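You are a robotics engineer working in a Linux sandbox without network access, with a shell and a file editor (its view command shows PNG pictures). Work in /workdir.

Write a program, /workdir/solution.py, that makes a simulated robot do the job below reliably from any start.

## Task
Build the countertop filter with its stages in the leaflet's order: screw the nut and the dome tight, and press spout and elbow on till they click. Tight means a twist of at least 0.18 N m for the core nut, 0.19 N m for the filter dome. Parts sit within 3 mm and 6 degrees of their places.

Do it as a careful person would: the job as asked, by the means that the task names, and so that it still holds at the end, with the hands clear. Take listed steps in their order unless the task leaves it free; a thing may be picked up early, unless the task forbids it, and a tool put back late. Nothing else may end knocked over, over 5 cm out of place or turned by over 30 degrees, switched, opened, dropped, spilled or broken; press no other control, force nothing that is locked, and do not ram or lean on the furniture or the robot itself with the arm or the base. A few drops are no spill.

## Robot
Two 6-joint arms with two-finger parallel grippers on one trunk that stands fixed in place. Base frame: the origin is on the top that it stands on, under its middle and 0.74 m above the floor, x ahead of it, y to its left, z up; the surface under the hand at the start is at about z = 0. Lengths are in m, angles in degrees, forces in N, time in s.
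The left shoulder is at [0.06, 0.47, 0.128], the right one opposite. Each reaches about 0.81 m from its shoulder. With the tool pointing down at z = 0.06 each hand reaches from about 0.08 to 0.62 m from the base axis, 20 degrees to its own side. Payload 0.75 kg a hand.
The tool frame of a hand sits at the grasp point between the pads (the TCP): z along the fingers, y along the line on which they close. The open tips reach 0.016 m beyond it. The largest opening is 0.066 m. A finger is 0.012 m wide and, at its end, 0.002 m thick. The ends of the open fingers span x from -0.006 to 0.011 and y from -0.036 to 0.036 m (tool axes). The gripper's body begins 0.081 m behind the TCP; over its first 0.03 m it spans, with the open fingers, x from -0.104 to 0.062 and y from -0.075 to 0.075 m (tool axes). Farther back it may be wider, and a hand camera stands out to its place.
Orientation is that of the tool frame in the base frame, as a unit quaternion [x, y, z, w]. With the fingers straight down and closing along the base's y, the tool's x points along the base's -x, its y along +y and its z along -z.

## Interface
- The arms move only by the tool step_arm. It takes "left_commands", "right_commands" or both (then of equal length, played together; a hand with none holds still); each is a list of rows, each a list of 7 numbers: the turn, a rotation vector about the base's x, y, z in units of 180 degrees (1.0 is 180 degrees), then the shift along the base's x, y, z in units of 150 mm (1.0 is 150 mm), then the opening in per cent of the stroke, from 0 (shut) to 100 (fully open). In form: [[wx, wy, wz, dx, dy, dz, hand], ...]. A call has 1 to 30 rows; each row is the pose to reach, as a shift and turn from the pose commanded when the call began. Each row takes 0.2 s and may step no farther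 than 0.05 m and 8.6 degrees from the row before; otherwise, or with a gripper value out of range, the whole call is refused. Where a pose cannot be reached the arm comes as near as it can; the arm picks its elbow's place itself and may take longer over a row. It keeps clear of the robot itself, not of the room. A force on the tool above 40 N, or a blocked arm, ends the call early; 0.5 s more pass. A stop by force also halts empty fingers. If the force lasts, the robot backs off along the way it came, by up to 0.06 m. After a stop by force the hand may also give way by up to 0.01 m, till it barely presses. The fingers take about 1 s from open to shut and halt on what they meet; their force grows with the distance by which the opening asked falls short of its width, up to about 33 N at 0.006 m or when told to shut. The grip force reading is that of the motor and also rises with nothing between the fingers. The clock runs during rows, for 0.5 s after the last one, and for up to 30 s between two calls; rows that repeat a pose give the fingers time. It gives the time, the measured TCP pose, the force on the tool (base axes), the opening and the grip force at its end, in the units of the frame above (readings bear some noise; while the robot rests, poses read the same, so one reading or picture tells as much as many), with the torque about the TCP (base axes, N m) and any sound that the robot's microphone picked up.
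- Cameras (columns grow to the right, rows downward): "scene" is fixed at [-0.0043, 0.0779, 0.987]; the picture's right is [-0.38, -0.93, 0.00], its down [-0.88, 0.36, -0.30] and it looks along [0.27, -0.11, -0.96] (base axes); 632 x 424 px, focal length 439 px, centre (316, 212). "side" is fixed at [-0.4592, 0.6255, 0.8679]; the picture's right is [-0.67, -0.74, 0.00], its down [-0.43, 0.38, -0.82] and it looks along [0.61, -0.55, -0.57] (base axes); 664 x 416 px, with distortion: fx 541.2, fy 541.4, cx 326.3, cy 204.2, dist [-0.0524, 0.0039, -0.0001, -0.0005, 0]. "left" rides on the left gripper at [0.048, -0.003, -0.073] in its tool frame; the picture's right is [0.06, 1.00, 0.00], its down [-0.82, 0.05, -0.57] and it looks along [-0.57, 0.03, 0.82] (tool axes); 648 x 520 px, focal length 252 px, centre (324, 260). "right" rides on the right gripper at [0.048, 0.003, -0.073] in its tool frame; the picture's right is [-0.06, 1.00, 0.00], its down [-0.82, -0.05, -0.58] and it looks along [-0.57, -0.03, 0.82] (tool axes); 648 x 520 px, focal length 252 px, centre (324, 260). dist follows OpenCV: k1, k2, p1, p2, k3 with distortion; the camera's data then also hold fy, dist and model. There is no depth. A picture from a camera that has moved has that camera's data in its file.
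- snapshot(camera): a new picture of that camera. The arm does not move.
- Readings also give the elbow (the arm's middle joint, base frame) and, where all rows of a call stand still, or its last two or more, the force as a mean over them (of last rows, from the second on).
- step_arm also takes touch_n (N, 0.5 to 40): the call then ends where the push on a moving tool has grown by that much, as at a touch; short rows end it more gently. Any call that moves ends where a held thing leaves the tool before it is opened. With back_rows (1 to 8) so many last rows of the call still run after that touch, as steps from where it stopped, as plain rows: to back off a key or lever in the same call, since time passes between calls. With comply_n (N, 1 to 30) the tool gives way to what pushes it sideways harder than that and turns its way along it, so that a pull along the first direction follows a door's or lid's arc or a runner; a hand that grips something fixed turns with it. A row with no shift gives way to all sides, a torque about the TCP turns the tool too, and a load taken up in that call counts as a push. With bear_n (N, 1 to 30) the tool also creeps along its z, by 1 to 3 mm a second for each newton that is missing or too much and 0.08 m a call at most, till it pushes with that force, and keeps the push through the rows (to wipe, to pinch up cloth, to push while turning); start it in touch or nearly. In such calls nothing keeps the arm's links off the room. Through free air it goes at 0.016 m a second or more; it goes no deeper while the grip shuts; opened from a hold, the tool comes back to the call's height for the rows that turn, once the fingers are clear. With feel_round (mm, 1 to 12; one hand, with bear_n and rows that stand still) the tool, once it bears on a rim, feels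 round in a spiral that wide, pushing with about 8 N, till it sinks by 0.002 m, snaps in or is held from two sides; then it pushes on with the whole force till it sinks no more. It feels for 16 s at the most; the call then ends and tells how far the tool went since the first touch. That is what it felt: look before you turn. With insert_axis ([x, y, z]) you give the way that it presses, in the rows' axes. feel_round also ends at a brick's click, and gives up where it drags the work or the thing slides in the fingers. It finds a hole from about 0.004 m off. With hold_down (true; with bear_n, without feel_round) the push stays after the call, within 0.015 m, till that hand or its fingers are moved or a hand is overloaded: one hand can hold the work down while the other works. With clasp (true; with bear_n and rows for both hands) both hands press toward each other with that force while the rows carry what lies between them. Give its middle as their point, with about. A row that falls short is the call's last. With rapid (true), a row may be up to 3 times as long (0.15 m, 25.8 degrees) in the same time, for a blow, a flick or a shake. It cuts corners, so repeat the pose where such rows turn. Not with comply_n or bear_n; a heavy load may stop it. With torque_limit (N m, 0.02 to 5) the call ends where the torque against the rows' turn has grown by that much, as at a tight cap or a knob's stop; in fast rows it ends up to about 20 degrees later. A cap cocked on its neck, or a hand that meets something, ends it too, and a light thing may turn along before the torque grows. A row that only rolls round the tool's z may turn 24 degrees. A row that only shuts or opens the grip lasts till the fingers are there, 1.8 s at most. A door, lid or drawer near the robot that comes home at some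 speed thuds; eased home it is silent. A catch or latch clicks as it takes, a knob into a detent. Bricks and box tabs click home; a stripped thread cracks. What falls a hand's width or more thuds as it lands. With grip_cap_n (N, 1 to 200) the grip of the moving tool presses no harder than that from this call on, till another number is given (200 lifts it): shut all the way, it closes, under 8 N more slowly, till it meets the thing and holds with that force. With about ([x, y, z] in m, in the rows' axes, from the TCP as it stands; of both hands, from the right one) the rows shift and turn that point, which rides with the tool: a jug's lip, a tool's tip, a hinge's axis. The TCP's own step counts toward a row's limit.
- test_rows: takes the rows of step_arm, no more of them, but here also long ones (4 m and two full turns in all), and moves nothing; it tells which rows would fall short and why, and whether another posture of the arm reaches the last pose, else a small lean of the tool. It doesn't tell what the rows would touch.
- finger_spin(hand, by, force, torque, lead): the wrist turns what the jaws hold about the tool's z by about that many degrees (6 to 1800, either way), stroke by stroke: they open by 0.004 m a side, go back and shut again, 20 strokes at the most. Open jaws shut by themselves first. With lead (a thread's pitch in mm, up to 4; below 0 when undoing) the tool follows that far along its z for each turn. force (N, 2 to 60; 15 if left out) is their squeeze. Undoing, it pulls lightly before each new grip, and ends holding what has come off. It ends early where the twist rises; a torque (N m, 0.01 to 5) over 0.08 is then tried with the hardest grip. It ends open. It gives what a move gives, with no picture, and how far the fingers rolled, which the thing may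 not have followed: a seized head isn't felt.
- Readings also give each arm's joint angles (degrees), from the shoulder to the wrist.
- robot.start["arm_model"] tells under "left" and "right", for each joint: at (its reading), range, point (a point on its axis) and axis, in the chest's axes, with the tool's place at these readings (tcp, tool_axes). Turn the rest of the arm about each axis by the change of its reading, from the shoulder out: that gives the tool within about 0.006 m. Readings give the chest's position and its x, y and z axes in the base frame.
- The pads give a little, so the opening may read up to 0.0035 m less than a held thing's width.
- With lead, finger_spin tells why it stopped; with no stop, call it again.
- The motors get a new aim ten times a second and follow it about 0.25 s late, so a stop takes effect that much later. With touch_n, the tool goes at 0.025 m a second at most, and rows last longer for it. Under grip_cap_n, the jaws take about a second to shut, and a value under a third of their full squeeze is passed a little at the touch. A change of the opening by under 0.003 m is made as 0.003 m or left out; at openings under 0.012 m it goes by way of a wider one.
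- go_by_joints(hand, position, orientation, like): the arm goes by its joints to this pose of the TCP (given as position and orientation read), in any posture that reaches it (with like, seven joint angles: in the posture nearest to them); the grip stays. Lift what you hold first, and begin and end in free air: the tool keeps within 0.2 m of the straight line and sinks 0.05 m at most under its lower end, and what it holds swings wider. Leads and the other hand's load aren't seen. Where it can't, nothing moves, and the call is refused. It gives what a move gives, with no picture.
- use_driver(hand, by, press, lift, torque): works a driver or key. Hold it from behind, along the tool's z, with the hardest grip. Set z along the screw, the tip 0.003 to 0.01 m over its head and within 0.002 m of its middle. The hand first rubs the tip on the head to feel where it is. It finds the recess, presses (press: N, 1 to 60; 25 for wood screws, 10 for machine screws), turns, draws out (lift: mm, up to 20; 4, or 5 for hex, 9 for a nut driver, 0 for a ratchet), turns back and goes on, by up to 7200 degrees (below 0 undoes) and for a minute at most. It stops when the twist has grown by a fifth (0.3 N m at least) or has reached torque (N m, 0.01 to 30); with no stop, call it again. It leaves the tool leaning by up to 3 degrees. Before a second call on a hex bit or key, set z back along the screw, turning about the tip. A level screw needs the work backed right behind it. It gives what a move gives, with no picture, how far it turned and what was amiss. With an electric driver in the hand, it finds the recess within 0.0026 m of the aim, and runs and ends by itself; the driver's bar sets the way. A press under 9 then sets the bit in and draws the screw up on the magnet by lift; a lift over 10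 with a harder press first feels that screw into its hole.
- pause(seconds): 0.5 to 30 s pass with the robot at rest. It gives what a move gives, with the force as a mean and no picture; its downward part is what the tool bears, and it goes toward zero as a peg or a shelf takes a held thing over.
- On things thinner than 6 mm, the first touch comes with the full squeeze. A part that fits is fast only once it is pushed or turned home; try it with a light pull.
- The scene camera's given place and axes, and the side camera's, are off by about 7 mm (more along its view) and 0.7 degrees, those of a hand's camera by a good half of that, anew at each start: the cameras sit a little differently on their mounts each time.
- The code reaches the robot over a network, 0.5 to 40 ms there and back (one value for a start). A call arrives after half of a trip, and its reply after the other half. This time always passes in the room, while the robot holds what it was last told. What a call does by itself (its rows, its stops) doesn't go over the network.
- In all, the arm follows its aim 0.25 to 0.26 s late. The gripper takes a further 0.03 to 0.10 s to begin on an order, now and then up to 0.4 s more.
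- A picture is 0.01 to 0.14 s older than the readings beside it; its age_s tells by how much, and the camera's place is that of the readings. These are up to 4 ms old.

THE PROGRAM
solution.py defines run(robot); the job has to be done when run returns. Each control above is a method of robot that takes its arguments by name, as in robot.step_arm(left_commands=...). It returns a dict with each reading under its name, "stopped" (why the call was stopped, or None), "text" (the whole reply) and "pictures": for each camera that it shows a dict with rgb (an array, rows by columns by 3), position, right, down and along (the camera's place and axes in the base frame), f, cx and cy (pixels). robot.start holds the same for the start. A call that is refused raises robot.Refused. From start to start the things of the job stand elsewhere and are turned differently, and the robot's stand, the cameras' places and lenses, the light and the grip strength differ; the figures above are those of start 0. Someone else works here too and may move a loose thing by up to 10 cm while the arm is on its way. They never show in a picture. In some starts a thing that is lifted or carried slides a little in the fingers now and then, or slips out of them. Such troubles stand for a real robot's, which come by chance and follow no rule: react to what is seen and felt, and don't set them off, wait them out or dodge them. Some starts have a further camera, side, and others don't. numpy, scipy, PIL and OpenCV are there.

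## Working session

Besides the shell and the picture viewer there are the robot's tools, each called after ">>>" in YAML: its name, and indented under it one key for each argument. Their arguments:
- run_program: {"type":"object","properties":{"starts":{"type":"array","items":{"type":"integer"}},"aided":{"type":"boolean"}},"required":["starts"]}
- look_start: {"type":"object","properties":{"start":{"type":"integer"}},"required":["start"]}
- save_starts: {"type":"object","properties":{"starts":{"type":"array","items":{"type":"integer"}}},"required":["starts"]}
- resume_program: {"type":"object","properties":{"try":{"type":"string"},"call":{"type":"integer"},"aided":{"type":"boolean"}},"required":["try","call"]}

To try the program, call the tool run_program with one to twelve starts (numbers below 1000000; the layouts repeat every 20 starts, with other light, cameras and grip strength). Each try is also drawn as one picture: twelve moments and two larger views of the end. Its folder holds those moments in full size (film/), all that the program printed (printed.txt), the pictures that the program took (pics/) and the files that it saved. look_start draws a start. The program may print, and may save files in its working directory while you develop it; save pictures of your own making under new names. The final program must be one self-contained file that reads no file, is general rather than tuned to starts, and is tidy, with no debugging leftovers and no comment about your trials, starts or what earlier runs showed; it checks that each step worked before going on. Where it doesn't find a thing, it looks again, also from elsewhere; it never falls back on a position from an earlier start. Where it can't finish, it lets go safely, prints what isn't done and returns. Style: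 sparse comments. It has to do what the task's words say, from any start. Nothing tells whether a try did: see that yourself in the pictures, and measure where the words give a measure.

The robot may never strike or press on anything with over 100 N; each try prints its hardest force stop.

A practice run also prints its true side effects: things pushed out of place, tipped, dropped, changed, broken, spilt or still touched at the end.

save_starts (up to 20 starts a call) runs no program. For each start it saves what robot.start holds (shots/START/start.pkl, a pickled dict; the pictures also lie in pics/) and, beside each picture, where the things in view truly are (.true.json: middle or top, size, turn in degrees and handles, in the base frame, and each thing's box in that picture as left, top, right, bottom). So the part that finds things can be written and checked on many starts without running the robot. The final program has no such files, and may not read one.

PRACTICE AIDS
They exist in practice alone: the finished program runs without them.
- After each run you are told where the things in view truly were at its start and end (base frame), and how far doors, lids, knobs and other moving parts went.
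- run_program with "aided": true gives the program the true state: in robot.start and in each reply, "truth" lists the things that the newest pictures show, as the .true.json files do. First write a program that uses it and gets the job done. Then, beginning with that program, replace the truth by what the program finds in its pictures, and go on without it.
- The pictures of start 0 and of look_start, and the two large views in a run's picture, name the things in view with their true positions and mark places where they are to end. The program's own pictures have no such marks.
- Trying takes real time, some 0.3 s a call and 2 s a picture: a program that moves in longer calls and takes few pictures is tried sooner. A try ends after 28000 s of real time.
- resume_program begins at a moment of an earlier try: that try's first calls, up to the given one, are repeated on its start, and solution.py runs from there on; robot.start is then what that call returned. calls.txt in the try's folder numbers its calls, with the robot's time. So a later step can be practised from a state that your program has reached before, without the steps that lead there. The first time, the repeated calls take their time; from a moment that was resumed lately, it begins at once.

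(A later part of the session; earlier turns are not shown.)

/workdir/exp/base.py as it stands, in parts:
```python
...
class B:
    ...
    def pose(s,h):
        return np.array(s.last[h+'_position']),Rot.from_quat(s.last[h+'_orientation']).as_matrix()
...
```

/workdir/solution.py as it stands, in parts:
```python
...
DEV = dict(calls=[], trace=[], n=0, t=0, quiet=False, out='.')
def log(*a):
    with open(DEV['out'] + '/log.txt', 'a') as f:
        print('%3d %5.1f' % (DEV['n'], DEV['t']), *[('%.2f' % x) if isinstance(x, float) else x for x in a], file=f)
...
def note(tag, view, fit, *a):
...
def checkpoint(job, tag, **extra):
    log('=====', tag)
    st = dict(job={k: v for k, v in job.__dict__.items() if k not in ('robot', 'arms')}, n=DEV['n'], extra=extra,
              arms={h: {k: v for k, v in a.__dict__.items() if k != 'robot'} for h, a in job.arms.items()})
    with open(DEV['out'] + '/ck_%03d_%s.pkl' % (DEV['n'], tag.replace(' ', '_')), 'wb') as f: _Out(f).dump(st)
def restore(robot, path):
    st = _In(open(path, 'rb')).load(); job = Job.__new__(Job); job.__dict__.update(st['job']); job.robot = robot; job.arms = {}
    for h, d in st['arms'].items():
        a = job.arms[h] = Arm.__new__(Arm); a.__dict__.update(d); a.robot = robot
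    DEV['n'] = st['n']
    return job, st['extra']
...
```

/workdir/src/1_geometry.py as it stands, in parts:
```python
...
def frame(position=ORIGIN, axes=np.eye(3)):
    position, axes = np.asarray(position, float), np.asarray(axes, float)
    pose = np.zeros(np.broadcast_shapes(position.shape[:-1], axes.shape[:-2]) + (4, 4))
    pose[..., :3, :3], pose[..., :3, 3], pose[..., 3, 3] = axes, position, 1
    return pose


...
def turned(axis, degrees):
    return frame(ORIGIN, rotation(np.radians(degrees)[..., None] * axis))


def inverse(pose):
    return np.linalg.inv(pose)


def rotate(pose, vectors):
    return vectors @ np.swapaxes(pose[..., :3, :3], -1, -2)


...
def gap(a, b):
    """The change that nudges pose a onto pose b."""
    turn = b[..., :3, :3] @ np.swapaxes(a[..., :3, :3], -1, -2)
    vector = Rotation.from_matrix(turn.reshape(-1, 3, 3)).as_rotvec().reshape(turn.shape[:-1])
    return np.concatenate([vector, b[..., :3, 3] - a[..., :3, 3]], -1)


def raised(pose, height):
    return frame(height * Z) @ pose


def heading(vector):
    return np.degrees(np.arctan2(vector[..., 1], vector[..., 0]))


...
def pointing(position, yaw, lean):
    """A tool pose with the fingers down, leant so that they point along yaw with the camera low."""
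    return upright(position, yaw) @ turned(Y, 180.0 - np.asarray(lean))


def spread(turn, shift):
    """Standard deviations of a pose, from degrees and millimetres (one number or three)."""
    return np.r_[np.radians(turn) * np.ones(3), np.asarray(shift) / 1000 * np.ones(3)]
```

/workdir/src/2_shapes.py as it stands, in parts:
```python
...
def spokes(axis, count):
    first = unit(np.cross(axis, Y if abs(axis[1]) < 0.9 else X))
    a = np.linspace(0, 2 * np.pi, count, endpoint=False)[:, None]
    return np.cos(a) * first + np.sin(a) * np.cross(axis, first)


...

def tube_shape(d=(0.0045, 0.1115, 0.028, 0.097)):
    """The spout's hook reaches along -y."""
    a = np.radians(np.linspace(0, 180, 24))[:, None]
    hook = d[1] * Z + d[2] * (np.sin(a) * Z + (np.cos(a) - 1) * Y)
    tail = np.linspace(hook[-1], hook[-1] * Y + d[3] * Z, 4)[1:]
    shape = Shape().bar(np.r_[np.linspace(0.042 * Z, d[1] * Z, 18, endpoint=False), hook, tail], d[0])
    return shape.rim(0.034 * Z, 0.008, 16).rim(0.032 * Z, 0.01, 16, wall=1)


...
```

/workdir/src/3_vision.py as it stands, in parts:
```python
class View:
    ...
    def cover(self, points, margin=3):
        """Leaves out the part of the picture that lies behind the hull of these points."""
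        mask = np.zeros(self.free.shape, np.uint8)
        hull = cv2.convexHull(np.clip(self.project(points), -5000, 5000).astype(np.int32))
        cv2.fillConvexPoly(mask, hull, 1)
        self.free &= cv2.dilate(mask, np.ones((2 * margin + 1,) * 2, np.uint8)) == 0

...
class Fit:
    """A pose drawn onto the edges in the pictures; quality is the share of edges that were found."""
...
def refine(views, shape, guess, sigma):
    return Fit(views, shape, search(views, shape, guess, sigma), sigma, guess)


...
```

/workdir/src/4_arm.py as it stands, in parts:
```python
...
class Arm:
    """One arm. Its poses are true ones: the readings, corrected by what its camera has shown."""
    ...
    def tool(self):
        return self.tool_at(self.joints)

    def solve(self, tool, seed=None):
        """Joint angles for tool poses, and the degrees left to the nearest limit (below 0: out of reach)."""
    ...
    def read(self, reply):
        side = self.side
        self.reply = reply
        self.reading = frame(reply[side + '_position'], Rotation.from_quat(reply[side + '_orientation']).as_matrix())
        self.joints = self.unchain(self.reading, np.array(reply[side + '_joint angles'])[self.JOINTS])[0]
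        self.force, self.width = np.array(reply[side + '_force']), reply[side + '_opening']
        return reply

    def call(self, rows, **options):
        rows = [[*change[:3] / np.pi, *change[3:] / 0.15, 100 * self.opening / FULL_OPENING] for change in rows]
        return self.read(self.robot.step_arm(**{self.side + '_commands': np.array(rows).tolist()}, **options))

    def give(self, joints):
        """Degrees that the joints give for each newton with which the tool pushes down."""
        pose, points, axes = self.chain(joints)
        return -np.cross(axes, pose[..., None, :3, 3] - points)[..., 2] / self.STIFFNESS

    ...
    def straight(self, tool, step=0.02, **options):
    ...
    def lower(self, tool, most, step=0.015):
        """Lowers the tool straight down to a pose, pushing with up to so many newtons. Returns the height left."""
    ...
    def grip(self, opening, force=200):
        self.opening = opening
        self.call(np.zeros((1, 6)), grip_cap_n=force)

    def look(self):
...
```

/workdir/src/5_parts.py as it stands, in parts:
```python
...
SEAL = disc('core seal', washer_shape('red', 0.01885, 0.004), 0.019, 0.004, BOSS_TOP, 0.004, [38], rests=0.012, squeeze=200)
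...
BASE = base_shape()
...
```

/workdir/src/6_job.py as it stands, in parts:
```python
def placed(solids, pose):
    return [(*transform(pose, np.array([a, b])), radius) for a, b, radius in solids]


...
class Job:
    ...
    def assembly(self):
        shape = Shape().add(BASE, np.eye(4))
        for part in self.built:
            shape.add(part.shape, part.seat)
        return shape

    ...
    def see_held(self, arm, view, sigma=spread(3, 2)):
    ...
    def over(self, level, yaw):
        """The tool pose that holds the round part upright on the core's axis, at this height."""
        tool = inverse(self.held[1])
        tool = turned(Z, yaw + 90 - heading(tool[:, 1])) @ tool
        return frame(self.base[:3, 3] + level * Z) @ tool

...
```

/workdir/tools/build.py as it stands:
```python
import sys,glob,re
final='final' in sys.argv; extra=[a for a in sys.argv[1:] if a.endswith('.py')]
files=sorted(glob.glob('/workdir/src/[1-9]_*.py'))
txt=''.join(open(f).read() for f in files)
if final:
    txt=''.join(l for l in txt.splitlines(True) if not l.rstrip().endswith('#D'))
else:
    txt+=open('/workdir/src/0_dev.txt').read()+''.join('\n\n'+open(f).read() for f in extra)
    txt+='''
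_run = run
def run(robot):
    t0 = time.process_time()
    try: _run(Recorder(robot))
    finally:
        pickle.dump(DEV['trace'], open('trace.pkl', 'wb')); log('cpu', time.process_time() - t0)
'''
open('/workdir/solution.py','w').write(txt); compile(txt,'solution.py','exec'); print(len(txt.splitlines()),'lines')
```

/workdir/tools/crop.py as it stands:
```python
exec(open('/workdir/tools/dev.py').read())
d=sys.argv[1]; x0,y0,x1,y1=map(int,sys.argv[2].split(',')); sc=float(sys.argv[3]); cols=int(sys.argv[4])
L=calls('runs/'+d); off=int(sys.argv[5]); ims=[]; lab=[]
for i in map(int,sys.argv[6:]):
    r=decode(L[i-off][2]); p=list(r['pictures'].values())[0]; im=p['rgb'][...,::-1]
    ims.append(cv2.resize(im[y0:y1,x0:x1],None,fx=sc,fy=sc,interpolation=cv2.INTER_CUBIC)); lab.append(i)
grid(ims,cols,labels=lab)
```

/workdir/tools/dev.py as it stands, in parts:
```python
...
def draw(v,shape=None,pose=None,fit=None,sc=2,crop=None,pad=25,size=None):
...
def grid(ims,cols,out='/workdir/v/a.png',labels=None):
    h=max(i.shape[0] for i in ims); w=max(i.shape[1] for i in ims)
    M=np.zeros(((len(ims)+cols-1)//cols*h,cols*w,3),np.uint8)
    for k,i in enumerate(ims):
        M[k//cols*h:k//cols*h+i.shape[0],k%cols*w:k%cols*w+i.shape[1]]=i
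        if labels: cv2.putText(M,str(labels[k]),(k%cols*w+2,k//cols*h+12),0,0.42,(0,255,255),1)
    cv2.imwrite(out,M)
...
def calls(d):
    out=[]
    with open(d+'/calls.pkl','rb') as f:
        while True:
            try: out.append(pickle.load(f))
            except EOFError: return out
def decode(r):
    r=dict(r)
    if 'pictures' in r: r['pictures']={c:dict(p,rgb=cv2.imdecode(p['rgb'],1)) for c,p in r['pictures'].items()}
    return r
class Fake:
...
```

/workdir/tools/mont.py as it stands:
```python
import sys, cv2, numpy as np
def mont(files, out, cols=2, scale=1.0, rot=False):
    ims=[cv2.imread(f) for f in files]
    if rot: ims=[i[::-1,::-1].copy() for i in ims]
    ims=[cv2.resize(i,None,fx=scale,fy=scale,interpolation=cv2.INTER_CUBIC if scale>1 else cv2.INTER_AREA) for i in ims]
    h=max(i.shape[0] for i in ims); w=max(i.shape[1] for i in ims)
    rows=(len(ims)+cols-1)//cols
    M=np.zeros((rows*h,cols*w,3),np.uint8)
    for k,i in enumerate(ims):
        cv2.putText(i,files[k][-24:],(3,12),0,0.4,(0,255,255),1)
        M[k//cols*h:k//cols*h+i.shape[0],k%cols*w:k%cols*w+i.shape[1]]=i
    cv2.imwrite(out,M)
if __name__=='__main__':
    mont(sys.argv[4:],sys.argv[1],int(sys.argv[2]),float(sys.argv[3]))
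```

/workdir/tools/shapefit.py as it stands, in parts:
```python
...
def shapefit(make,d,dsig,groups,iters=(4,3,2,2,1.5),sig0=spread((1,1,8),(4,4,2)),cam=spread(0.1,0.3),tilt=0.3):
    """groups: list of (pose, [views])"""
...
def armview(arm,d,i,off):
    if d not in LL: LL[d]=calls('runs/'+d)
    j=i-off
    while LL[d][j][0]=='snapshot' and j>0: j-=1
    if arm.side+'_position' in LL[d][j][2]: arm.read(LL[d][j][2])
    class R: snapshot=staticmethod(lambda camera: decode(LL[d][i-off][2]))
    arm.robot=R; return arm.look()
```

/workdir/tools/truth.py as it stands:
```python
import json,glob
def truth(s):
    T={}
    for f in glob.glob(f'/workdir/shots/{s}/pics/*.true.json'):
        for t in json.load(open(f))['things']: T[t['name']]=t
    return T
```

View /workdir/v/a.png

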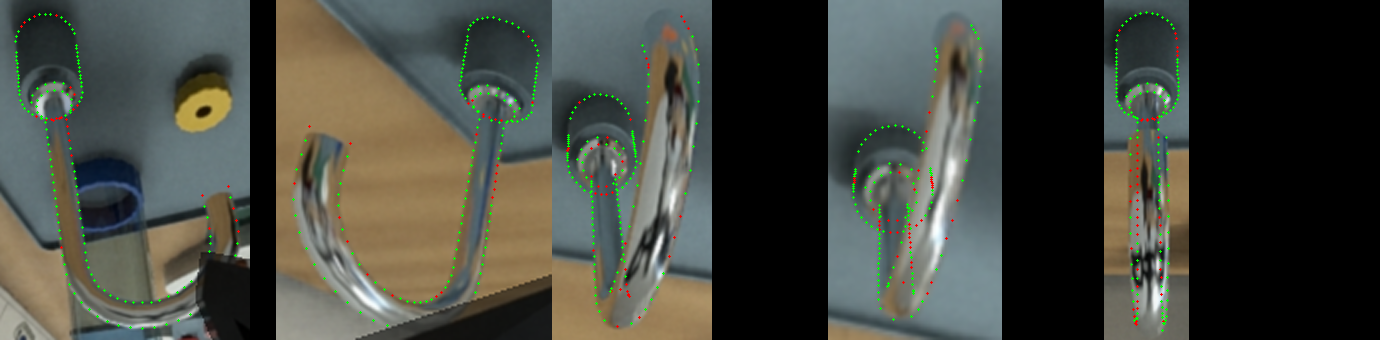

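```bash
cd /workdir; sed -i 's/d=(0.0045, 0.1115, 0.028, 0.097)/d=(0.0047, 0.1106, 0.0282, 0.097)/' src/2_shapes.py
cat > exp/s2.py <<'E'
def state(arm, tool, tag=''):
    log('   ', tag, 'err', 1000 * gap(arm.tool, tool)[3:], np.degrees(gap(arm.tool, tool)[:3]), 'push %.1f' % arm.push, arm.force, 1000 * arm.width)
def rel(job, arm):
    v = arm.look(); f = refine([v], job.held[0].shape, arm.tool @ job.held[1], spread(3, 3)); f = Fit([v], job.held[0].shape, f.pose, spread(3, 5))
    for a, b, r in placed(job.held[0].bulk, f.pose): v.cover(np.concatenate([e + r * spokes(Z, 16) for e in (a, b)]))
    b = refine([v], job.assembly(), job.base, spread((.5, .5, 1.5), (3, 3, 2)))
    note('rel', v, f, 'rel', 1000 * rotate(job.base, (inverse(b.pose) @ f.pose)[:3, 3]), 'base', 1000 * b.pose[:3, 3], np.degrees(b.pose[:2, 2]))
def run(robot):
    job, extra = restore(robot, '/workdir/runs/010_start0/ck_038_above.pkl')
    arm = job.arms['left']; yaw = extra['yaw']; arm.read(robot.start); DEV['n'] = 48
    arm.call(np.zeros((2, 6)), bear_n=6, feel_round=4, insert_axis=[0, 0, -1]); state(arm, job.over(0.146, yaw))
    arm.lead, arm.strain = np.zeros(6), np.zeros(6)
    checkpoint(job, 'felt', yaw=yaw)
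    rel(job, arm)
    for z in (0.12, 0.09, 0.06, 0.042):
        if arm.lower(job.over(z, yaw), 9) > 0.003: break
        rel(job, arm)
E
python3 tools/build.py exp/s2.py
```

```text
1060 lines
```

>>> resume_program:
  try: "011_start0"
  call: 48

```text
start 0: the program ran to its end; ended at 106 s after 6 calls; force stops 0; side effects: cf seal is still touched; picture: runs/014_start0/film.png
truly, at the start (base frame, m): filter base middle [0.24, -0.061, 0.082], turned 132.0 degrees; core seal middle [0.297, 0.189, 0.014], turned 87.0 degrees; sediment stage middle [0.344, 0.121, 0.014], turned 87.0 degrees; alloy stage middle [0.261, 0.256, 0.014], turned 87.0 degrees; carbon stage middle [0.417, 0.182, 0.014], turned 87.0 degrees; mineral stage middle [0.254, 0.126, 0.014], turned 87.0 degrees; stone stage middle [0.351, 0.251, 0.014], turned 87.0 degrees; pressure plate middle [0.216, -0.244, 0.016], turned 93.0 degrees; core nut middle [0.219, -0.309, 0.011], turned -87.0 degrees; filter dome middle [0.371, -0.251, 0.086], turned -87.0 degrees; spout middle [0.349, -0.362, 0.075], turned -87.0 degrees; inlet elbow middle [0.258, -0.373, 0.021], turned -87.0 degrees; stage tray middle [0.342, 0.186, 0.007], turned -93.0 degrees; countertop filter leaflet middle [0.595, -0.055, 0.133], turned -90.0 degrees; dome tray middle [0.304, -0.304, 0.016], turned -87.0 degrees; red tea towel middle [0.336, 0.425, 0.022], its own corners [[0.377, 0.407, 0.001], [0.431, 0.338, 0.044], [0.276, 0.401, 0.001], [0.337, 0.542, 0.001]], 21% lying open
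truly, at the end (base frame, m): filter base middle [0.24, -0.061, 0.082], turned 132.0 degrees; core seal middle [0.24, -0.062, 0.132], turned -33.0 degrees; sediment stage middle [0.344, 0.121, 0.014], turned 87.0 degrees; alloy stage middle [0.261, 0.256, 0.014], turned 87.0 degrees; carbon stage middle [0.417, 0.182, 0.014], turned 87.0 degrees; mineral stage middle [0.254, 0.126, 0.014], turned 87.0 degrees; stone stage middle [0.351, 0.251, 0.014], turned 87.0 degrees; pressure plate middle [0.216, -0.244, 0.016], turned 93.0 degrees; core nut middle [0.219, -0.309, 0.011], turned -87.0 degrees; filter dome middle [0.371, -0.251, 0.086], turned -87.0 degrees; spout middle [0.349, -0.362, 0.075], turned -87.0 degrees; inlet elbow middle [0.258, -0.373, 0.021], turned -87.0 degrees; dome tray middle [0.304, -0.304, 0.016], turned -87.0 degrees; stage tray middle [0.342, 0.186, 0.007], turned -93.0 degrees; countertop filter leaflet middle [0.595, -0.055, 0.133], turned -90.0 degrees
```

```bash
cd /workdir; cat runs/014_start0/log.txt | cut -c1-330
```

```text
 49 101.2       >> step_arm ['the left tool went since the first touch: [0.0034, -0.0046, -0.0044]']
 49 101.2      err [-3.19  4.71  3.15] [ 1.07  0.62 -0.09] push 0.0 [-4.7 17.5 11.3] 36.50
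 49 101.2 ===== felt
 50 101.2 rel q 0.90 n 59 c 0.46 [247.76 -60.93 143.74] tilt [-2.53  2.39] yaw -119.9 rel [  1.94  -2.2  143.42] base [245.54 -57.21   0.35] [ 0.11 -0.61]
 50 101.2    lower 22.81 push 0.0 [-3.24  4.77] [ 1.16  0.53 -0.11] [-4.7 17.5 11.3] 36.50
 51 103.1    lower 21.44 push 4.5 [-1.43  3.11] [ 1.5   0.71 -0.05] [-2.5  7.5 16.3] 36.50
 52 104.2    lower 10.79 push 3.7 [-1.46  3.27] [0.19 0.5  0.57] [-0.5  2.7 17. ] 36.50
 53 105.4    lower 8.38 push 7.8 [-1.54  3.69] [0.42 0.7  0.12] [-3.1  7.3 27.6] 36.50
 54 106.3    lower 8.28 push 8.9 [-1.69  3.47] [0.64 0.77 0.32] [ 1.3 -0.8 19.4] 36.50
 54 106.3 cpu 0.60
```

```bash
cd /workdir; python3 tools/mont.py v/a.png 1 1 runs/014_start0/fits/050_rel.jpg; python3 - <<'E'
import cv2
im=cv2.imread('/workdir/runs/014_start0/fits/050_rel.jpg'); cv2.imwrite('/workdir/v/a.png',cv2.resize(im[0:620,350:950],None,fx=1.6,fy=1.6))
E
```

```text
(no output)
```

View /workdir/v/a.png

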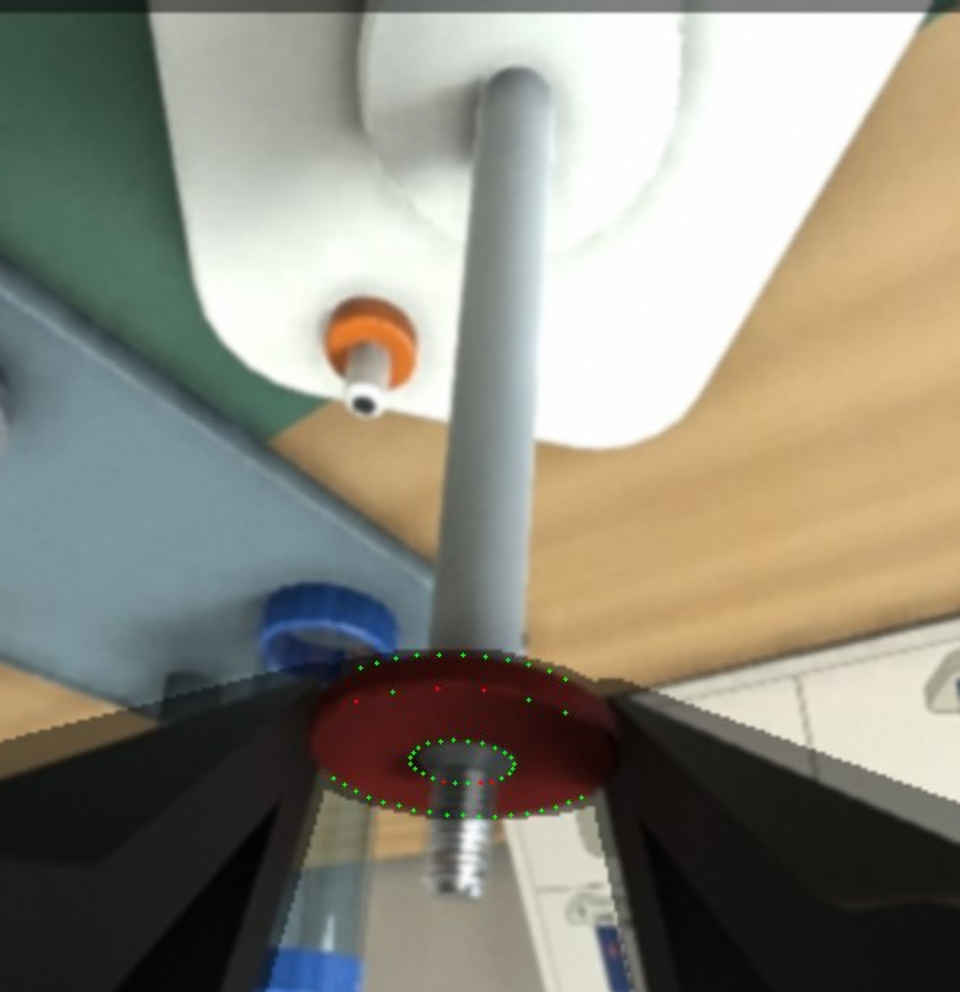

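```bash
cd /workdir; cat > exp/s4.py <<'E'
def run(robot):
    job, extra = restore(robot, '/workdir/runs/014_start0/ck_049_felt.pkl')
    arm = job.arms['left']; yaw = extra['yaw']; arm.read(robot.start); DEV['n'] = 54
    arm.strain = 9 * arm.give(arm.joints)
    arm.look()
    arm.straight(arm.tool, push=0)
    arm.look()
    arm.grip(0.05); arm.call(np.zeros((3, 6)))
    arm.look()
    arm.straight(frame(-0.06 * rotate(turned(Z, yaw), X) + 0.03 * Z) @ arm.tool, 0.015)
    arm.look()
E
python3 tools/build.py exp/s4.py
```

```text
1054 lines
```

>>> resume_program:
  try: "014_start0"
  call: 54

```text
start 0: the program ran to its end; ended at 113 s after 8 calls; force stops 0; side effects: none; picture: runs/015_start0/film.png
truly, at the start (base frame, m): filter base middle [0.24, -0.061, 0.082], turned 132.0 degrees; core seal middle [0.297, 0.189, 0.014], turned 87.0 degrees; sediment stage middle [0.344, 0.121, 0.014], turned 87.0 degrees; alloy stage middle [0.261, 0.256, 0.014], turned 87.0 degrees; carbon stage middle [0.417, 0.182, 0.014], turned 87.0 degrees; mineral stage middle [0.254, 0.126, 0.014], turned 87.0 degrees; stone stage middle [0.351, 0.251, 0.014], turned 87.0 degrees; pressure plate middle [0.216, -0.244, 0.016], turned 93.0 degrees; core nut middle [0.219, -0.309, 0.011], turned -87.0 degrees; filter dome middle [0.371, -0.251, 0.086], turned -87.0 degrees; spout middle [0.349, -0.362, 0.075], turned -87.0 degrees; inlet elbow middle [0.258, -0.373, 0.021], turned -87.0 degrees; stage tray middle [0.342, 0.186, 0.007], turned -93.0 degrees; countertop filter leaflet middle [0.595, -0.055, 0.133], turned -90.0 degrees; dome tray middle [0.304, -0.304, 0.016], turned -87.0 degrees; red tea towel middle [0.336, 0.425, 0.022],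 its own corners [[0.377, 0.407, 0.001], [0.431, 0.338, 0.044], [0.276, 0.401, 0.001], [0.337, 0.542, 0.001]], 21% lying open
truly, at the end (base frame, m): filter base middle [0.24, -0.061, 0.082], turned 132.0 degrees; core seal middle [0.24, -0.062, 0.132], turned -33.0 degrees; sediment stage middle [0.344, 0.121, 0.014], turned 87.0 degrees; alloy stage middle [0.261, 0.256, 0.014], turned 87.0 degrees; carbon stage middle [0.417, 0.182, 0.014], turned 87.0 degrees; mineral stage middle [0.254, 0.126, 0.014], turned 87.0 degrees; stone stage middle [0.351, 0.251, 0.014], turned 87.0 degrees; pressure plate middle [0.216, -0.244, 0.016], turned 93.0 degrees; core nut middle [0.219, -0.309, 0.011], turned -87.0 degrees; filter dome middle [0.371, -0.251, 0.086], turned -87.0 degrees; spout middle [0.349, -0.362, 0.075], turned -87.0 degrees; inlet elbow middle [0.258, -0.373, 0.021], turned -87.0 degrees; stage tray middle [0.342, 0.186, 0.007], turned -93.0 degrees; dome tray middle [0.304, -0.304, 0.016], turned -87.0 degrees; countertop filter leaflet middle [0.595, -0.055, 0.133], turned -90.0 degrees
```

```bash
cd /workdir; cat runs/015_start0/log.txt | cut -c1-330; python3 tools/crop.py 015_start0 220,0,440,300 1.6 4 54 55 57 60 62
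```

```text
 62 113.0 cpu 0.22
```

View /workdir/v/a.png

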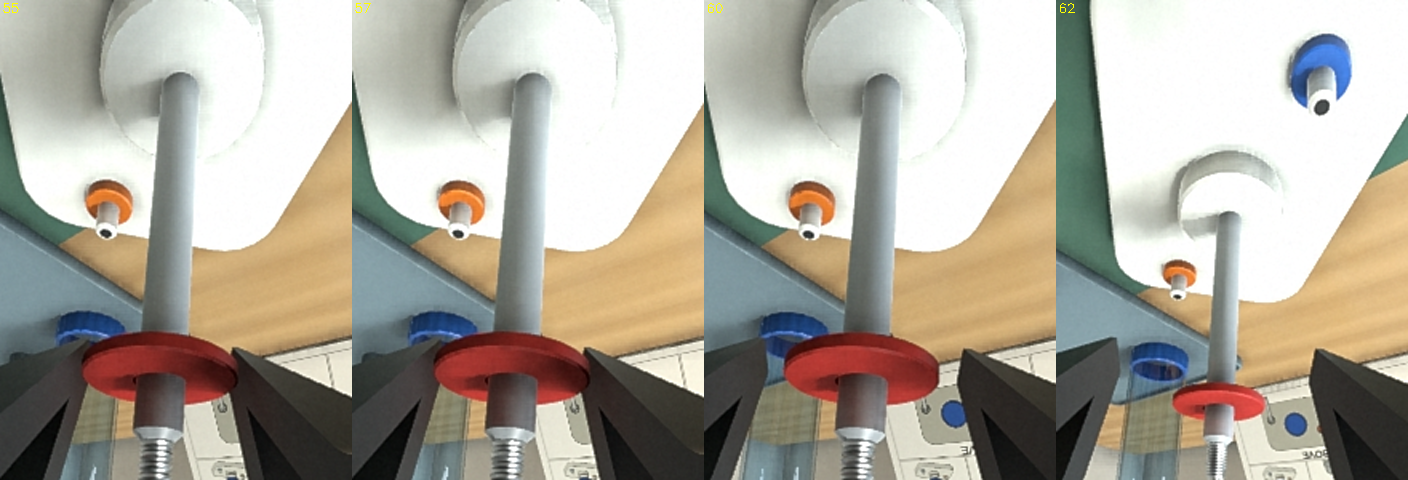

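```bash
cd /workdir; python3 - <<'E'
exec(open('/workdir/tools/dev.py').read())
L=calls('runs/007_start0')
for i in list(range(46,54))+list(range(77,90))+list(range(116,129)):
    n,k,r=L[i]
    if n=='step_arm':
        c=np.array(k['left_commands']); print(i,len(c),c[-1,3:6]*150,{a:b for a,b in k.items() if a!='left_commands'},np.array(r['left_position'])*1000,r['left_force'],r['left_opening'],(r['stopped'] or '')[:50])
ims=[]
for i in (55,87,90,115,126,129):
    ims.append(cv2.resize(decode(L[i][2])['pictures']['left']['rgb'][0:330,210:440,::-1],None,fx=1.2,fy=1.2))
grid(ims,6,labels=(55,87,90,115,126,129))
E
```

```text
46 3 [-0.62  0.6  -2.11] {} [239.7 -50.9 185.7] [-0.6, 7.4, -1.1] 0.0371 
47 5 [ -0.27   1.57 -17.02] {} [239.7 -52.6 176.4] [0.9, -2.5, 6.2] 0.0371 
48 8 [  0.78   1.67 -27.58] {} [241.2 -52.7 158.6] [1.8, -3.8, 9.7] 0.0371 
49 10 [  5.86   3.95 -39.59] {} [236.9 -50.1 122. ] [-1.4, 2.1, 1.3] 0.024 stopped in row 6 (left hand): the held thing left 
50 9 [  5.03  -0.89 -32.87] {} [241.1 -52.2  97.2] [1.6, 2.3, 0.5] 0.0118 stopped in row 9 (left hand): the held thing left 
51 11 [  1.6    1.15 -41.15] {} [245.9 -56.4  78. ] [0.0, 1.0, 12.9] 0.0122 
53 3 [0. 0. 0.] {'grip_cap_n': 200} [243.3 -52.3  62.3] [-0.8, 1.3, 2.6] 0.0499 
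77 3 [-0.77 -0.17 -0.38] {} [239.7 -53.7 193.3] [5.1, -12.3, 0.8] 0.0416 
78 3 [ 8.49 -1.37 -7.24] {} [243.4 -52.1 193.6] [-3.8, 8.9, -3.2] 0.0416 
79 3 [-5.53 -1.01 13.95] {} [241.9 -53.9 195.3] [1.3, 0.0, -3.9] 0.0416 
80 3 [ 0.36  3.11 -5.03] {} [240.1 -54.5 195.1] [5.8, -12.1, 1.7] 0.0416 
81 3 [ 0.41  1.21 -0.34] {} [239.6 -53.7 194.8] [5.1, -10.5, 0.5] 0.0416 
82 5 [  2.81  -2.22 -24.51] {} [241.5 -53.9 183.7] [1.7, -2.7, 3.7] 0.0416 
83 8 [ -3.44  -0.87 -25.66] {} [242.4 -55.1 177.9] [0.5, 2.6, 16.2] 0.0416 
84 12 [ -1.15   1.35 -49.8 ] {} [239.5 -50.4 112.3] [-0.2, 3.5, -0.2] 0.0214 stopped in row 11 (left hand): the held thing left
85 6 [  5.3   -3.25 -14.32] {} [244.8 -56.7 112. ] [-1.3, 5.8, 8.6] 0.0208 
86 11 [ -6.3    1.39 -43.19] {} [244.3 -54.3  74.4] [-0.5, 2.0, 0.1] 0.0118 stopped in row 9 (left hand): the held thing left 
88 3 [0. 0. 0.] {'grip_cap_n': 200} [243.6 -53.3  73.8] [-1.6, 3.4, -0.2] 0.0563 
89 9 [ 3.94 60.81 42.46] {} [246.9   2.3 114.2] [3.7, -10.0, -1.3] 0.0563 
116 3 [ 0.59 -2.36  2.52] {} [243.8 -53.8 191.7] [-4.1, 10.5, -2.6] 0.0426 
117 3 [-0.49  4.19 13.63] {} [245.1 -54.7 198.6] [4.5, -12.6, 1.9] 0.0426 
118 3 [ -0.19  -2.4  -13.31] {} [244.2 -52.6 193. ] [-3.5, 8.5, -2.9] 0.0426 
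119 3 [-0.88  1.62 10.72] {} [244.4 -54.1 193.8] [2.3, -6.8, -1.4] 0.0426 
120 3 [-3.62 -1.38  1.17] {} [246.4 -54.8 195.5] [4.7, -8.7, -0.5] 0.0426 
121 5 [ -1.8   -1.13 -27.59] {} [244.7 -56.2 189. ] [1.2, -2.5, 6.8] 0.0426 
122 9 [ -0.22   2.31 -31.  ] {} [244.9 -59.  180.7] [2.2, -3.8, 16.5] 0.0422 
123 13 [  4.22   6.56 -52.68] {} [245.4 -59.  165.4] [-1.1, 4.4, -0.6] 0.0422 stopped in row 13 (left hand): the force on the to
124 16 [ -0.33   5.05 -67.42] {} [250.5 -65.3 166.4] [-5.2, 13.3, 34.6] 0.0419 
125 18 [ -9.9    9.82 -77.71] {} [250.1 -64.3 166. ] [-2.1, 8.2, 0.6] 0.0416 stopped in row 3 (left hand): the force on the too
127 3 [0. 0. 0.] {'grip_cap_n': 200} [250.2 -64.1 166.1] [1.6, -2.1, 1.2] 0.0557 
128 9 [-21.    58.58  42.27] {} [230.7 -10.3 207.4] [4.3, -9.1, 1.2] 0.0557 
```

View /workdir/v/a.png

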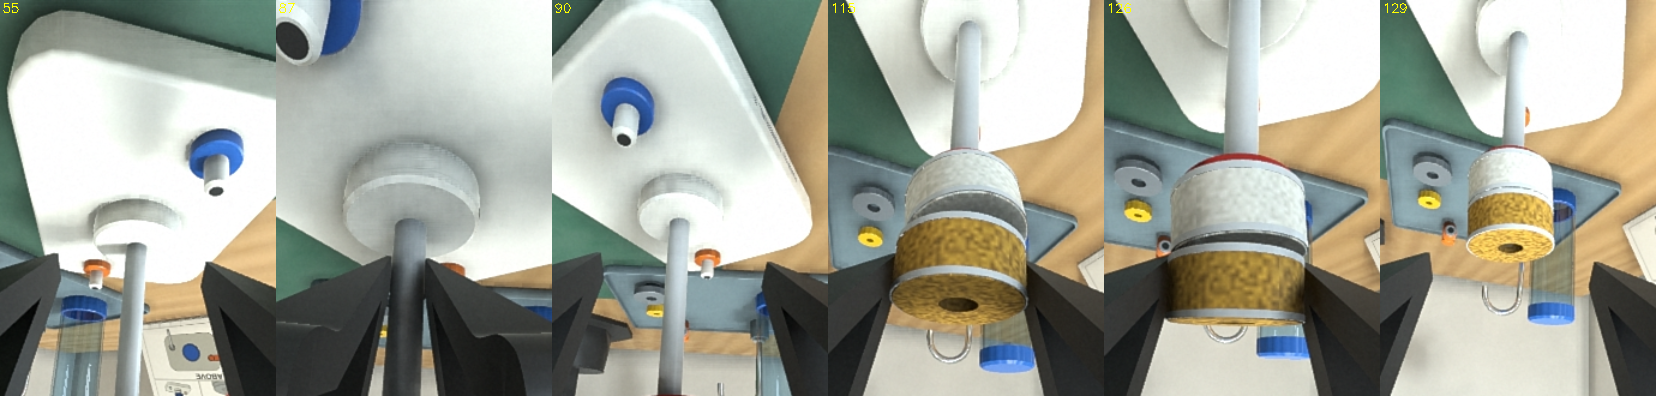

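```bash
cd /workdir; cat > tools/s6.py <<'E'
exec(open('/workdir/tools/shapefit.py').read())
job,_=restore(None,'runs/010_start0/ck_038_above.pkl'); arm=job.arms['left']; ims=[]
for d,off,ii in (('015_start0',54,(55,57,60,62)),):
  for i in ii:
    v=armview(arm,d,i,off); f=refine([v],SEAL.shape,raised(job.base,0.13),spread(5,3)); f=Fit([v],SEAL.shape,f.pose,spread(5,5))
    ims.append(draw(v,fit=f,crop='auto',pad=14,size=420))
    for a,b,r in placed(SEAL.bulk,f.pose): v.cover(np.concatenate([e+r*spokes(Z,16) for e in (a,b)]))
    b=refine([v],BASE,job.base,spread((1.5,1.5,1.5),(3,3,2)))
    print(d,i,'q %.2f %.2f'%(f.quality,b.quality),'seal',1000*f.pose[:3,3],np.degrees(f.pose[:2,2]),'rel',1000*rotate(job.base,(inverse(b.pose)@f.pose)[:3,3]), 'base',1000*b.pose[:3,3],np.degrees(b.pose[:2,2]))
grid(ims,4)
E
python3 tools/s6.py
```

```text
015_start0 55 q 0.85 0.87 seal [245.59 -58.91 129.6 ] [ 0.39 -0.1 ] rel [  0.37  -0.69 130.18] base [245.78 -57.78  -0.57] [-0.25 -0.19]
015_start0 57 q 0.84 0.82 seal [245.6  -58.77 129.53] [ 0.49 -0.06] rel [  0.23  -0.66 129.9 ] base [245.75 -57.62  -0.37] [-0.17 -0.21]
015_start0 60 q 0.82 0.89 seal [245.94 -58.81 129.57] [0.46 0.05] rel [  0.32  -0.75 129.94] base [245.95 -57.71  -0.37] [-0.15 -0.15]
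015_start0 62 q 0.83 0.84 seal [247.07 -59.93 129.51] [0.53 0.16] rel [  1.46  -1.67 129.13] base [245.97 -57.83   0.38] [-0.16 -0.19]
```

View /workdir/v/a.png

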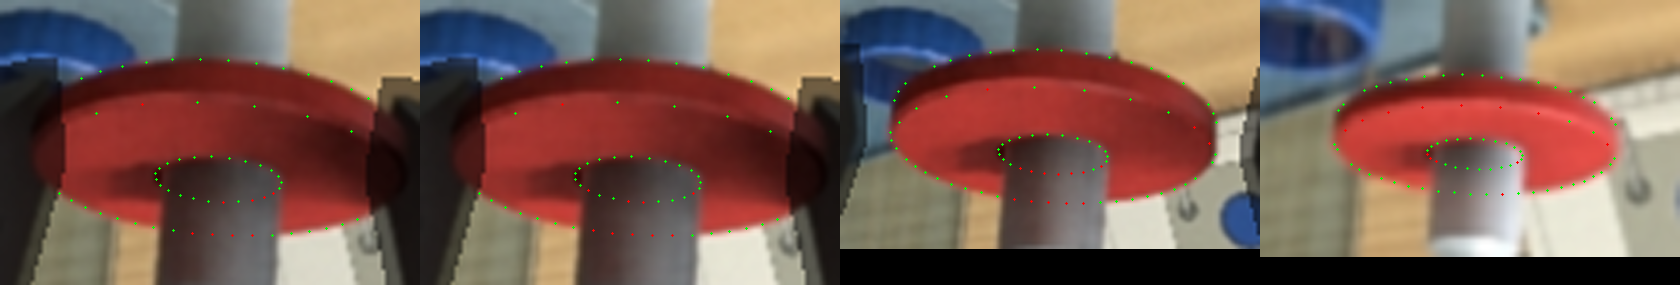

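```bash
cd /workdir; cat > exp/s4.py <<'E'
def state(arm, tool, tag=''):
    log('   ', tag, 'err', 1000 * gap(arm.tool, tool)[3:], np.degrees(gap(arm.tool, tool)[:3]), 'push %.1f' % arm.push, arm.force, 1000 * arm.width)
def run(robot):
    job, extra = restore(robot, '/workdir/runs/014_start0/ck_049_felt.pkl')
    arm = job.arms['left']; yaw = extra['yaw']; arm.read(robot.start); DEV['n'] = 54
    arm.strain = 17 * arm.give(arm.joints)
    v = arm.look(); job.see_held(arm, v, spread(5, 4))
    goal = job.over(0.042, yaw); goal[:2, 3] += [0.0003, -0.0007]
    arm.straight(raised(goal, arm.tool[2, 3] - goal[2, 3] + 0.002), push=0); state(arm, goal, 'relaxed')
    for k in range(22):
        left = arm.tool[2, 3] - goal[2, 3]
        if left < 0.002 or arm.push > 30: break
        arm.straight(raised(goal, left - min(left, 0.008)), 0.003, push=max(arm.push, 0), rest=0); state(arm, goal)
        if k % 5 == 4: v = arm.look(); f = refine([v], SEAL.shape, arm.tool @ job.held[1], spread(6, 2)); note('held', v, f)
    arm.look()
E
python3 tools/build.py exp/s4.py
```

```text
1058 lines
```

>>> resume_program:
  try: "014_start0"
  call: 54

```text
start 0: the program ran to its end; ended at 138 s after 29 calls; force stops 0; side effects: cf base is still touched; cf seal is still touched; picture: runs/016_start0/film.png
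truly, at the start (base frame, m): filter base middle [0.24, -0.061, 0.082], turned 132.0 degrees; core seal middle [0.297, 0.189, 0.014], turned 87.0 degrees; sediment stage middle [0.344, 0.121, 0.014], turned 87.0 degrees; alloy stage middle [0.261, 0.256, 0.014], turned 87.0 degrees; carbon stage middle [0.417, 0.182, 0.014], turned 87.0 degrees; mineral stage middle [0.254, 0.126, 0.014], turned 87.0 degrees; stone stage middle [0.351, 0.251, 0.014], turned 87.0 degrees; pressure plate middle [0.216, -0.244, 0.016], turned 93.0 degrees; core nut middle [0.219, -0.309, 0.011], turned -87.0 degrees; filter dome middle [0.371, -0.251, 0.086], turned -87.0 degrees; spout middle [0.349, -0.362, 0.075], turned -87.0 degrees; inlet elbow middle [0.258, -0.373, 0.021], turned -87.0 degrees; stage tray middle [0.342, 0.186, 0.007], turned -93.0 degrees; countertop filter leaflet middle [0.595, -0.055, 0.133], turned -90.0 degrees; dome tray middle [0.304, -0.304, 0.016], turned -87.0 degrees; red tea towel middle [0.336, 0.425, 0.022], its own corners [[0.377, 0.407, 0.001], [0.431, 0.338, 0.044], [0.276, 0.401, 0.001], [0.337, 0.542, 0.001]], 21% lying open
truly, at the end (base frame, m): filter base middle [0.24, -0.061, 0.082], turned 132.0 degrees; core seal middle [0.239, -0.06, 0.048], turned -33.0 degrees; sediment stage middle [0.344, 0.121, 0.014], turned 87.0 degrees; alloy stage middle [0.261, 0.256, 0.014], turned 87.0 degrees; carbon stage middle [0.417, 0.182, 0.014], turned 87.0 degrees; mineral stage middle [0.254, 0.126, 0.014], turned 87.0 degrees; stone stage middle [0.351, 0.251, 0.014], turned 87.0 degrees; pressure plate middle [0.216, -0.244, 0.016], turned 93.0 degrees; core nut middle [0.219, -0.309, 0.011], turned -87.0 degrees; filter dome middle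 [0.371, -0.251, 0.086], turned -87.0 degrees; spout middle [0.349, -0.362, 0.075], turned -87.0 degrees; inlet elbow middle [0.258, -0.373, 0.021], turned -87.0 degrees; dome tray middle [0.304, -0.304, 0.016], turned -87.0 degrees; stage tray middle [0.342, 0.186, 0.007], turned -93.0 degrees; countertop filter leaflet middle [0.595, -0.055, 0.133], turned -90.0 degrees
```

```bash
cd /workdir; cat runs/016_start0/log.txt | cut -c1-200
```

```text
 55   0.0 held q 0.82 n 61 c 0.35 [245.85 -59.11 129.49] tilt [0.3  0.09] yaw -120.4 moved [-1.91  1.66  1.18] [ 0.61  0.89 -0.  ]
 56 108.6     relaxed err [  0.35   0.74 -87.64] [ 0.29 -0.38  0.09] push -1.0 [ 3.4 -7.  -2.7] 36.50
 57 109.9      err [  0.49   0.85 -87.44] [ 0.73 -0.06 -0.03] push 3.9 [-1.7  3.  12.1] 36.50
 58 111.3      err [  0.5    0.86 -87.34] [1.05 0.19 0.06] push 7.8 [-1.4  4.5 15.9] 36.50
 59 112.7      err [  0.62   0.87 -87.34] [0.96 0.37 0.15] push 11.7 [-0.6  2.6 18.8] 36.50
 60 114.0      err [  0.71   1.05 -81.21] [0.33 0.22 0.32] push 12.7 [-0.4  2.4 14.7] 36.50
 61 115.3      err [  0.6    1.13 -79.7 ] [0.61 0.25 0.33] push 15.9 [-0.8  0.5 22.7] 36.50
 62 115.3 held q 0.80 n 61 c 0.42 [245.87 -59.31 121.63] tilt [0.12 0.59] yaw -120.4
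 63 117.0      err [  0.71   0.09 -66.83] [-0.08 -0.11  0.13] push 13.5 [-0.4  0.  14.3] 36.50
 64 118.5      err [  0.84   1.05 -59.08] [ 0.36 -0.21 -0.03] push 13.6 [ 0.1 -1.8 16.8] 36.50
 65 119.9      err [  0.89   1.13 -53.33] [0.59 0.08 0.09] push 14.7 [ 0.8 -2.1 18.5] 36.50
 66 121.2      err [  1.61   0.58 -44.87] [0.65 0.01 0.27] push 14.4 [ 1.7 -5.3 17.9] 36.50
 67 122.6      err [  1.61   0.64 -37.21] [0.67 0.07 0.3 ] push 14.5 [ 0.6 -4.4 17.6] 36.50
 68 122.6 held q 0.74 n 61 c 0.41 [244.68 -58.58  79.28] tilt [0.3  0.36] yaw -120.3
 69 124.2      err [  1.46   0.41 -30.36] [0.56 0.07 0.29] push 15.1 [ 0.1 -4.2 18.4] 36.50
 70 125.5      err [  1.49   0.15 -22.29] [0.63 0.03 0.51] push 15.2 [ 1.  -3.  16.6] 36.50
 71 126.9      err [  1.73   1.04 -15.03] [ 0.58  0.04 -0.02] push 15.6 [ 0.3 -3.  17.6] 36.50
 72 128.3      err [ 1.48  0.28 -7.86] [0.62 0.16 0.42] push 16.0 [-0.1 -6.1 17.3] 36.50
 73 129.6      err [ 1.4   0.26 -3.72] [0.58 0.26 0.29] push 18.0 [-0.5  3.4 21.5] 36.50
 74 129.6 held q 0.84 n 61 c 0.39 [244.48 -58.32  45.87] tilt [0.16 0.73] yaw -120.3
 75 131.0      err [ 1.47  0.26 -3.5 ] [0.63 0.5  0.41] push 19.8 [-2.3  5.3 23.3] 36.50
 76 132.2      err [ 1.52  0.26 -3.51] [0.42 0.47 0.58] push 21.7 [-2.   9.1 22.8] 36.50
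 77 133.3      err [ 1.46  0.26 -3.5 ] [0.56 0.53 0.61] push 23.5 [-1.9  1.  28.5] 36.50
 78 134.4      err [ 1.59  0.26 -3.39] [0.47 0.71 0.7 ] push 25.3 [-3.8  4.3 28.8] 36.50
 79 135.6      err [ 1.61  0.37 -3.38] [0.54 0.79 0.59] push 27.1 [-0.7  3.5 29.6] 36.50
 80 135.6 held q 0.79 n 61 c 0.40 [244.61 -58.53  45.61] tilt [-0.5   0.55] yaw -120.6
 81 137.1      err [ 1.6   0.38 -3.38] [0.44 0.83 0.55] push 28.9 [-1.6  2.3 31.6] 36.50
 82 138.2      err [ 1.71  0.37 -3.28] [0.38 0.9  0.79] push 30.6 [-2.   6.3 30.2] 36.50
 83 138.2 cpu 1.51
```

```bash
cd /workdir; cat tools/truth.py; python3 - <<'E'
exec(open('/workdir/tools/dev.py').read())
for s in range(20):
    st=pickle.load(open(f'shots/{s}/start.pkl','rb')); T={t['name']:t for t in json.load(open(glob.glob(f'shots/{s}/pics/*scene*.true.json')[0]))['things']}
    a=Arm(Fake(st),'right'); l=Arm(Fake(st),'left'); b=np.array(T['filter base']['centre'])*[1,1,0]; br=heading(b-a.shoulder)
    zs=np.arange(0.12,0.42,0.005); out=[]
    for lean in (0,10,20,30,40):
        room=a.solve(pointing(b+zs[:,None]*Z,br,lean))[1]; ok=zs[room>3]; out.append(round(ok.max(),3) if len(ok) else 0)
    g=lambda n:(np.array(T[n]['centre'][:2])*1000).astype(int) if n in T else None
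    print(s,(b[:2]*1000).astype(int),T['filter base']['yaw'],'R %.3f L %.3f'%(np.linalg.norm((b-a.shoulder)[:2]),np.linalg.norm((b-l.shoulder)[:2])),out,'tray',g('dome tray'),T['dome tray']['yaw'],'sh',(a.shoulder*1000).astype(int),[ (n,g(n).tolist(),t.get('foot_top_z',[0,t.get('top_z')])[1]) for n,t in T.items() if not any(k in n for k in ('stage','tray','filter','core','spout','elbow','plate'))])
E
```

```text
import json,glob
def truth(s):
    T={}
    for f in glob.glob(f'/workdir/shots/{s}/pics/*.true.json'):
        for t in json.load(open(f))['things']: T[t['name']]=t
    return T
0 [240 -61] 132.0 R 0.447 L 0.561 [np.float64(0.325), np.float64(0.37), np.float64(0.41), np.float64(0.415), np.float64(0.415)] tray [ 304 -304] -87.0 sh [  59 -469  128] [('red tea towel', [336, 425], 0.068)]
1 [ 337 -115] -154.0 R 0.450 L 0.647 [np.float64(0.32), np.float64(0.37), np.float64(0.41), np.float64(0.415), np.float64(0.415)] tray [ 320 -357] -85.0 sh [  60 -470  127] [('red tea towel', [336, 375], 0.068)]
2 [182 -33] -22.0 R 0.454 L 0.517 [np.float64(0.32), np.float64(0.365), np.float64(0.405), np.float64(0.415), np.float64(0.415)] tray [ 280 -255] -90.0 sh [  60 -470  127] [('red tea towel', [286, 475], 0.068)]
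3 [214  47] -37.0 R 0.539 L 0.450 [np.float64(0.2), np.float64(0.265), np.float64(0.32), np.float64(0.37), np.float64(0.415)] tray [ 265 -210] -91.0 sh [  59 -470  128] [('red tea towel', [286, 525], 0.068)]
4 [355 -42] 96.0 R 0.520 L 0.591 [np.float64(0.235), np.float64(0.29), np.float64(0.34), np.float64(0.39), np.float64(0.415)] tray [ 312 -314] -97.0 sh [  60 -470  128] [('red tea towel', [336, 425], 0.068)]
5 [255 -70] 84.0 R 0.445 L 0.574 [np.float64(0.325), np.float64(0.37), np.float64(0.41), np.float64(0.415), np.float64(0.415)] tray [ 324 -310] -85.0 sh [  60 -470  128] [('red tea towel', [336, 425], 0.068)]
6 [306 -59] -97.0 R 0.479 L 0.583 [np.float64(0.295), np.float64(0.34), np.float64(0.385), np.float64(0.415), np.float64(0.415)] tray [ 319 -298] -86.0 sh [  60 -470  127] [('red tea towel', [336, 425], 0.068)]
7 [221 -39] -111.0 R 0.460 L 0.534 [np.float64(0.315), np.float64(0.36), np.float64(0.4), np.float64(0.415), np.float64(0.415)] tray [ 306 -317] -89.0 sh [  60 -470  128] [('red tea towel', [336, 425], 0.068)]
8 [226 -62] 5.0 R 0.441 L 0.557 [np.float64(0.33), np.float64(0.375), np.float64(0.415), np.float64(0.415), np.float64(0.415)] tray [ 314 -307] -93.0 sh [  60 -470  128] [('red tea towel', [336, 425], 0.068)]
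9 [300 -57] 130.0 R 0.478 L 0.579 [np.float64(0.295), np.float64(0.34), np.float64(0.385), np.float64(0.415), np.float64(0.415)] tray [ 330 -311] -89.0 sh [  59 -469  128] [('red tea towel', [336, 425], 0.068)]
10 [366 -62] 30.0 R 0.510 L 0.614 [np.float64(0.255), np.float64(0.305), np.float64(0.355), np.float64(0.4), np.float64(0.415)] tray [ 320 -319] -92.0 sh [  60 -470  128] [('red tea towel', [336, 425], 0.068)]
11 [312 -46] 148.0 R 0.493 L 0.574 [np.float64(0.275), np.float64(0.325), np.float64(0.37), np.float64(0.415), np.float64(0.415)] tray [ 304 -296] -85.0 sh [  59 -469  127] [('red tea towel', [336, 425], 0.068)]
12 [256  -6] -46.0 R 0.504 L 0.515 [np.float64(0.26), np.float64(0.315), np.float64(0.36), np.float64(0.405), np.float64(0.415)] tray [ 317 -264] -90.0 sh [  60 -470  127] [('red tea towel', [336, 475], 0.068)]
13 [358 -57] 40.0 R 0.509 L 0.606 [np.float64(0.255), np.float64(0.305), np.float64(0.355), np.float64(0.4), np.float64(0.415)] tray [ 328 -298] -88.0 sh [  60 -469  127] [('red tea towel', [336, 425], 0.068)]
14 [243 -50] 59.0 R 0.458 L 0.551 [np.float64(0.315), np.float64(0.36), np.float64(0.4), np.float64(0.415), np.float64(0.415)] tray [ 316 -316] -89.0 sh [  60 -470  128] [('red tea towel', [336, 425], 0.068)]
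15 [291 -82] 159.0 R 0.452 L 0.598 [np.float64(0.32), np.float64(0.365), np.float64(0.405), np.float64(0.415), np.float64(0.415)] tray [ 300 -307] -90.0 sh [  59 -470  128] [('red tea towel', [336, 425], 0.068)]
16 [375 -56] 97.0 R 0.520 L 0.613 [np.float64(0.235), np.float64(0.29), np.float64(0.34), np.float64(0.39), np.float64(0.415)] tray [ 314 -318] -90.0 sh [  60 -470  128] [('red tea towel', [336, 425], 0.068)]
17 [339 -41] 165.0 R 0.512 L 0.582 [np.float64(0.25), np.float64(0.3), np.float64(0.35), np.float64(0.395), np.float64(0.415)] tray [ 330 -305] -90.0 sh [  60 -470  128] [('red tea towel', [336, 425], 0.068)]
18 [300 -54] -54.0 R 0.480 L 0.576 [np.float64(0.29), np.float64(0.34), np.float64(0.38), np.float64(0.415), np.float64(0.415)] tray [ 322 -307] -93.0 sh [  60 -469  128] [('red tea towel', [336, 425], 0.068)]
19 [307 -66] -154.0 R 0.473 L 0.590 [np.float64(0.3), np.float64(0.345), np.float64(0.39), np.float64(0.415), np.float64(0.415)] tray [ 317 -313] -91.0 sh [  60 -470  128] [('red tea towel', [336, 425], 0.068)]
```

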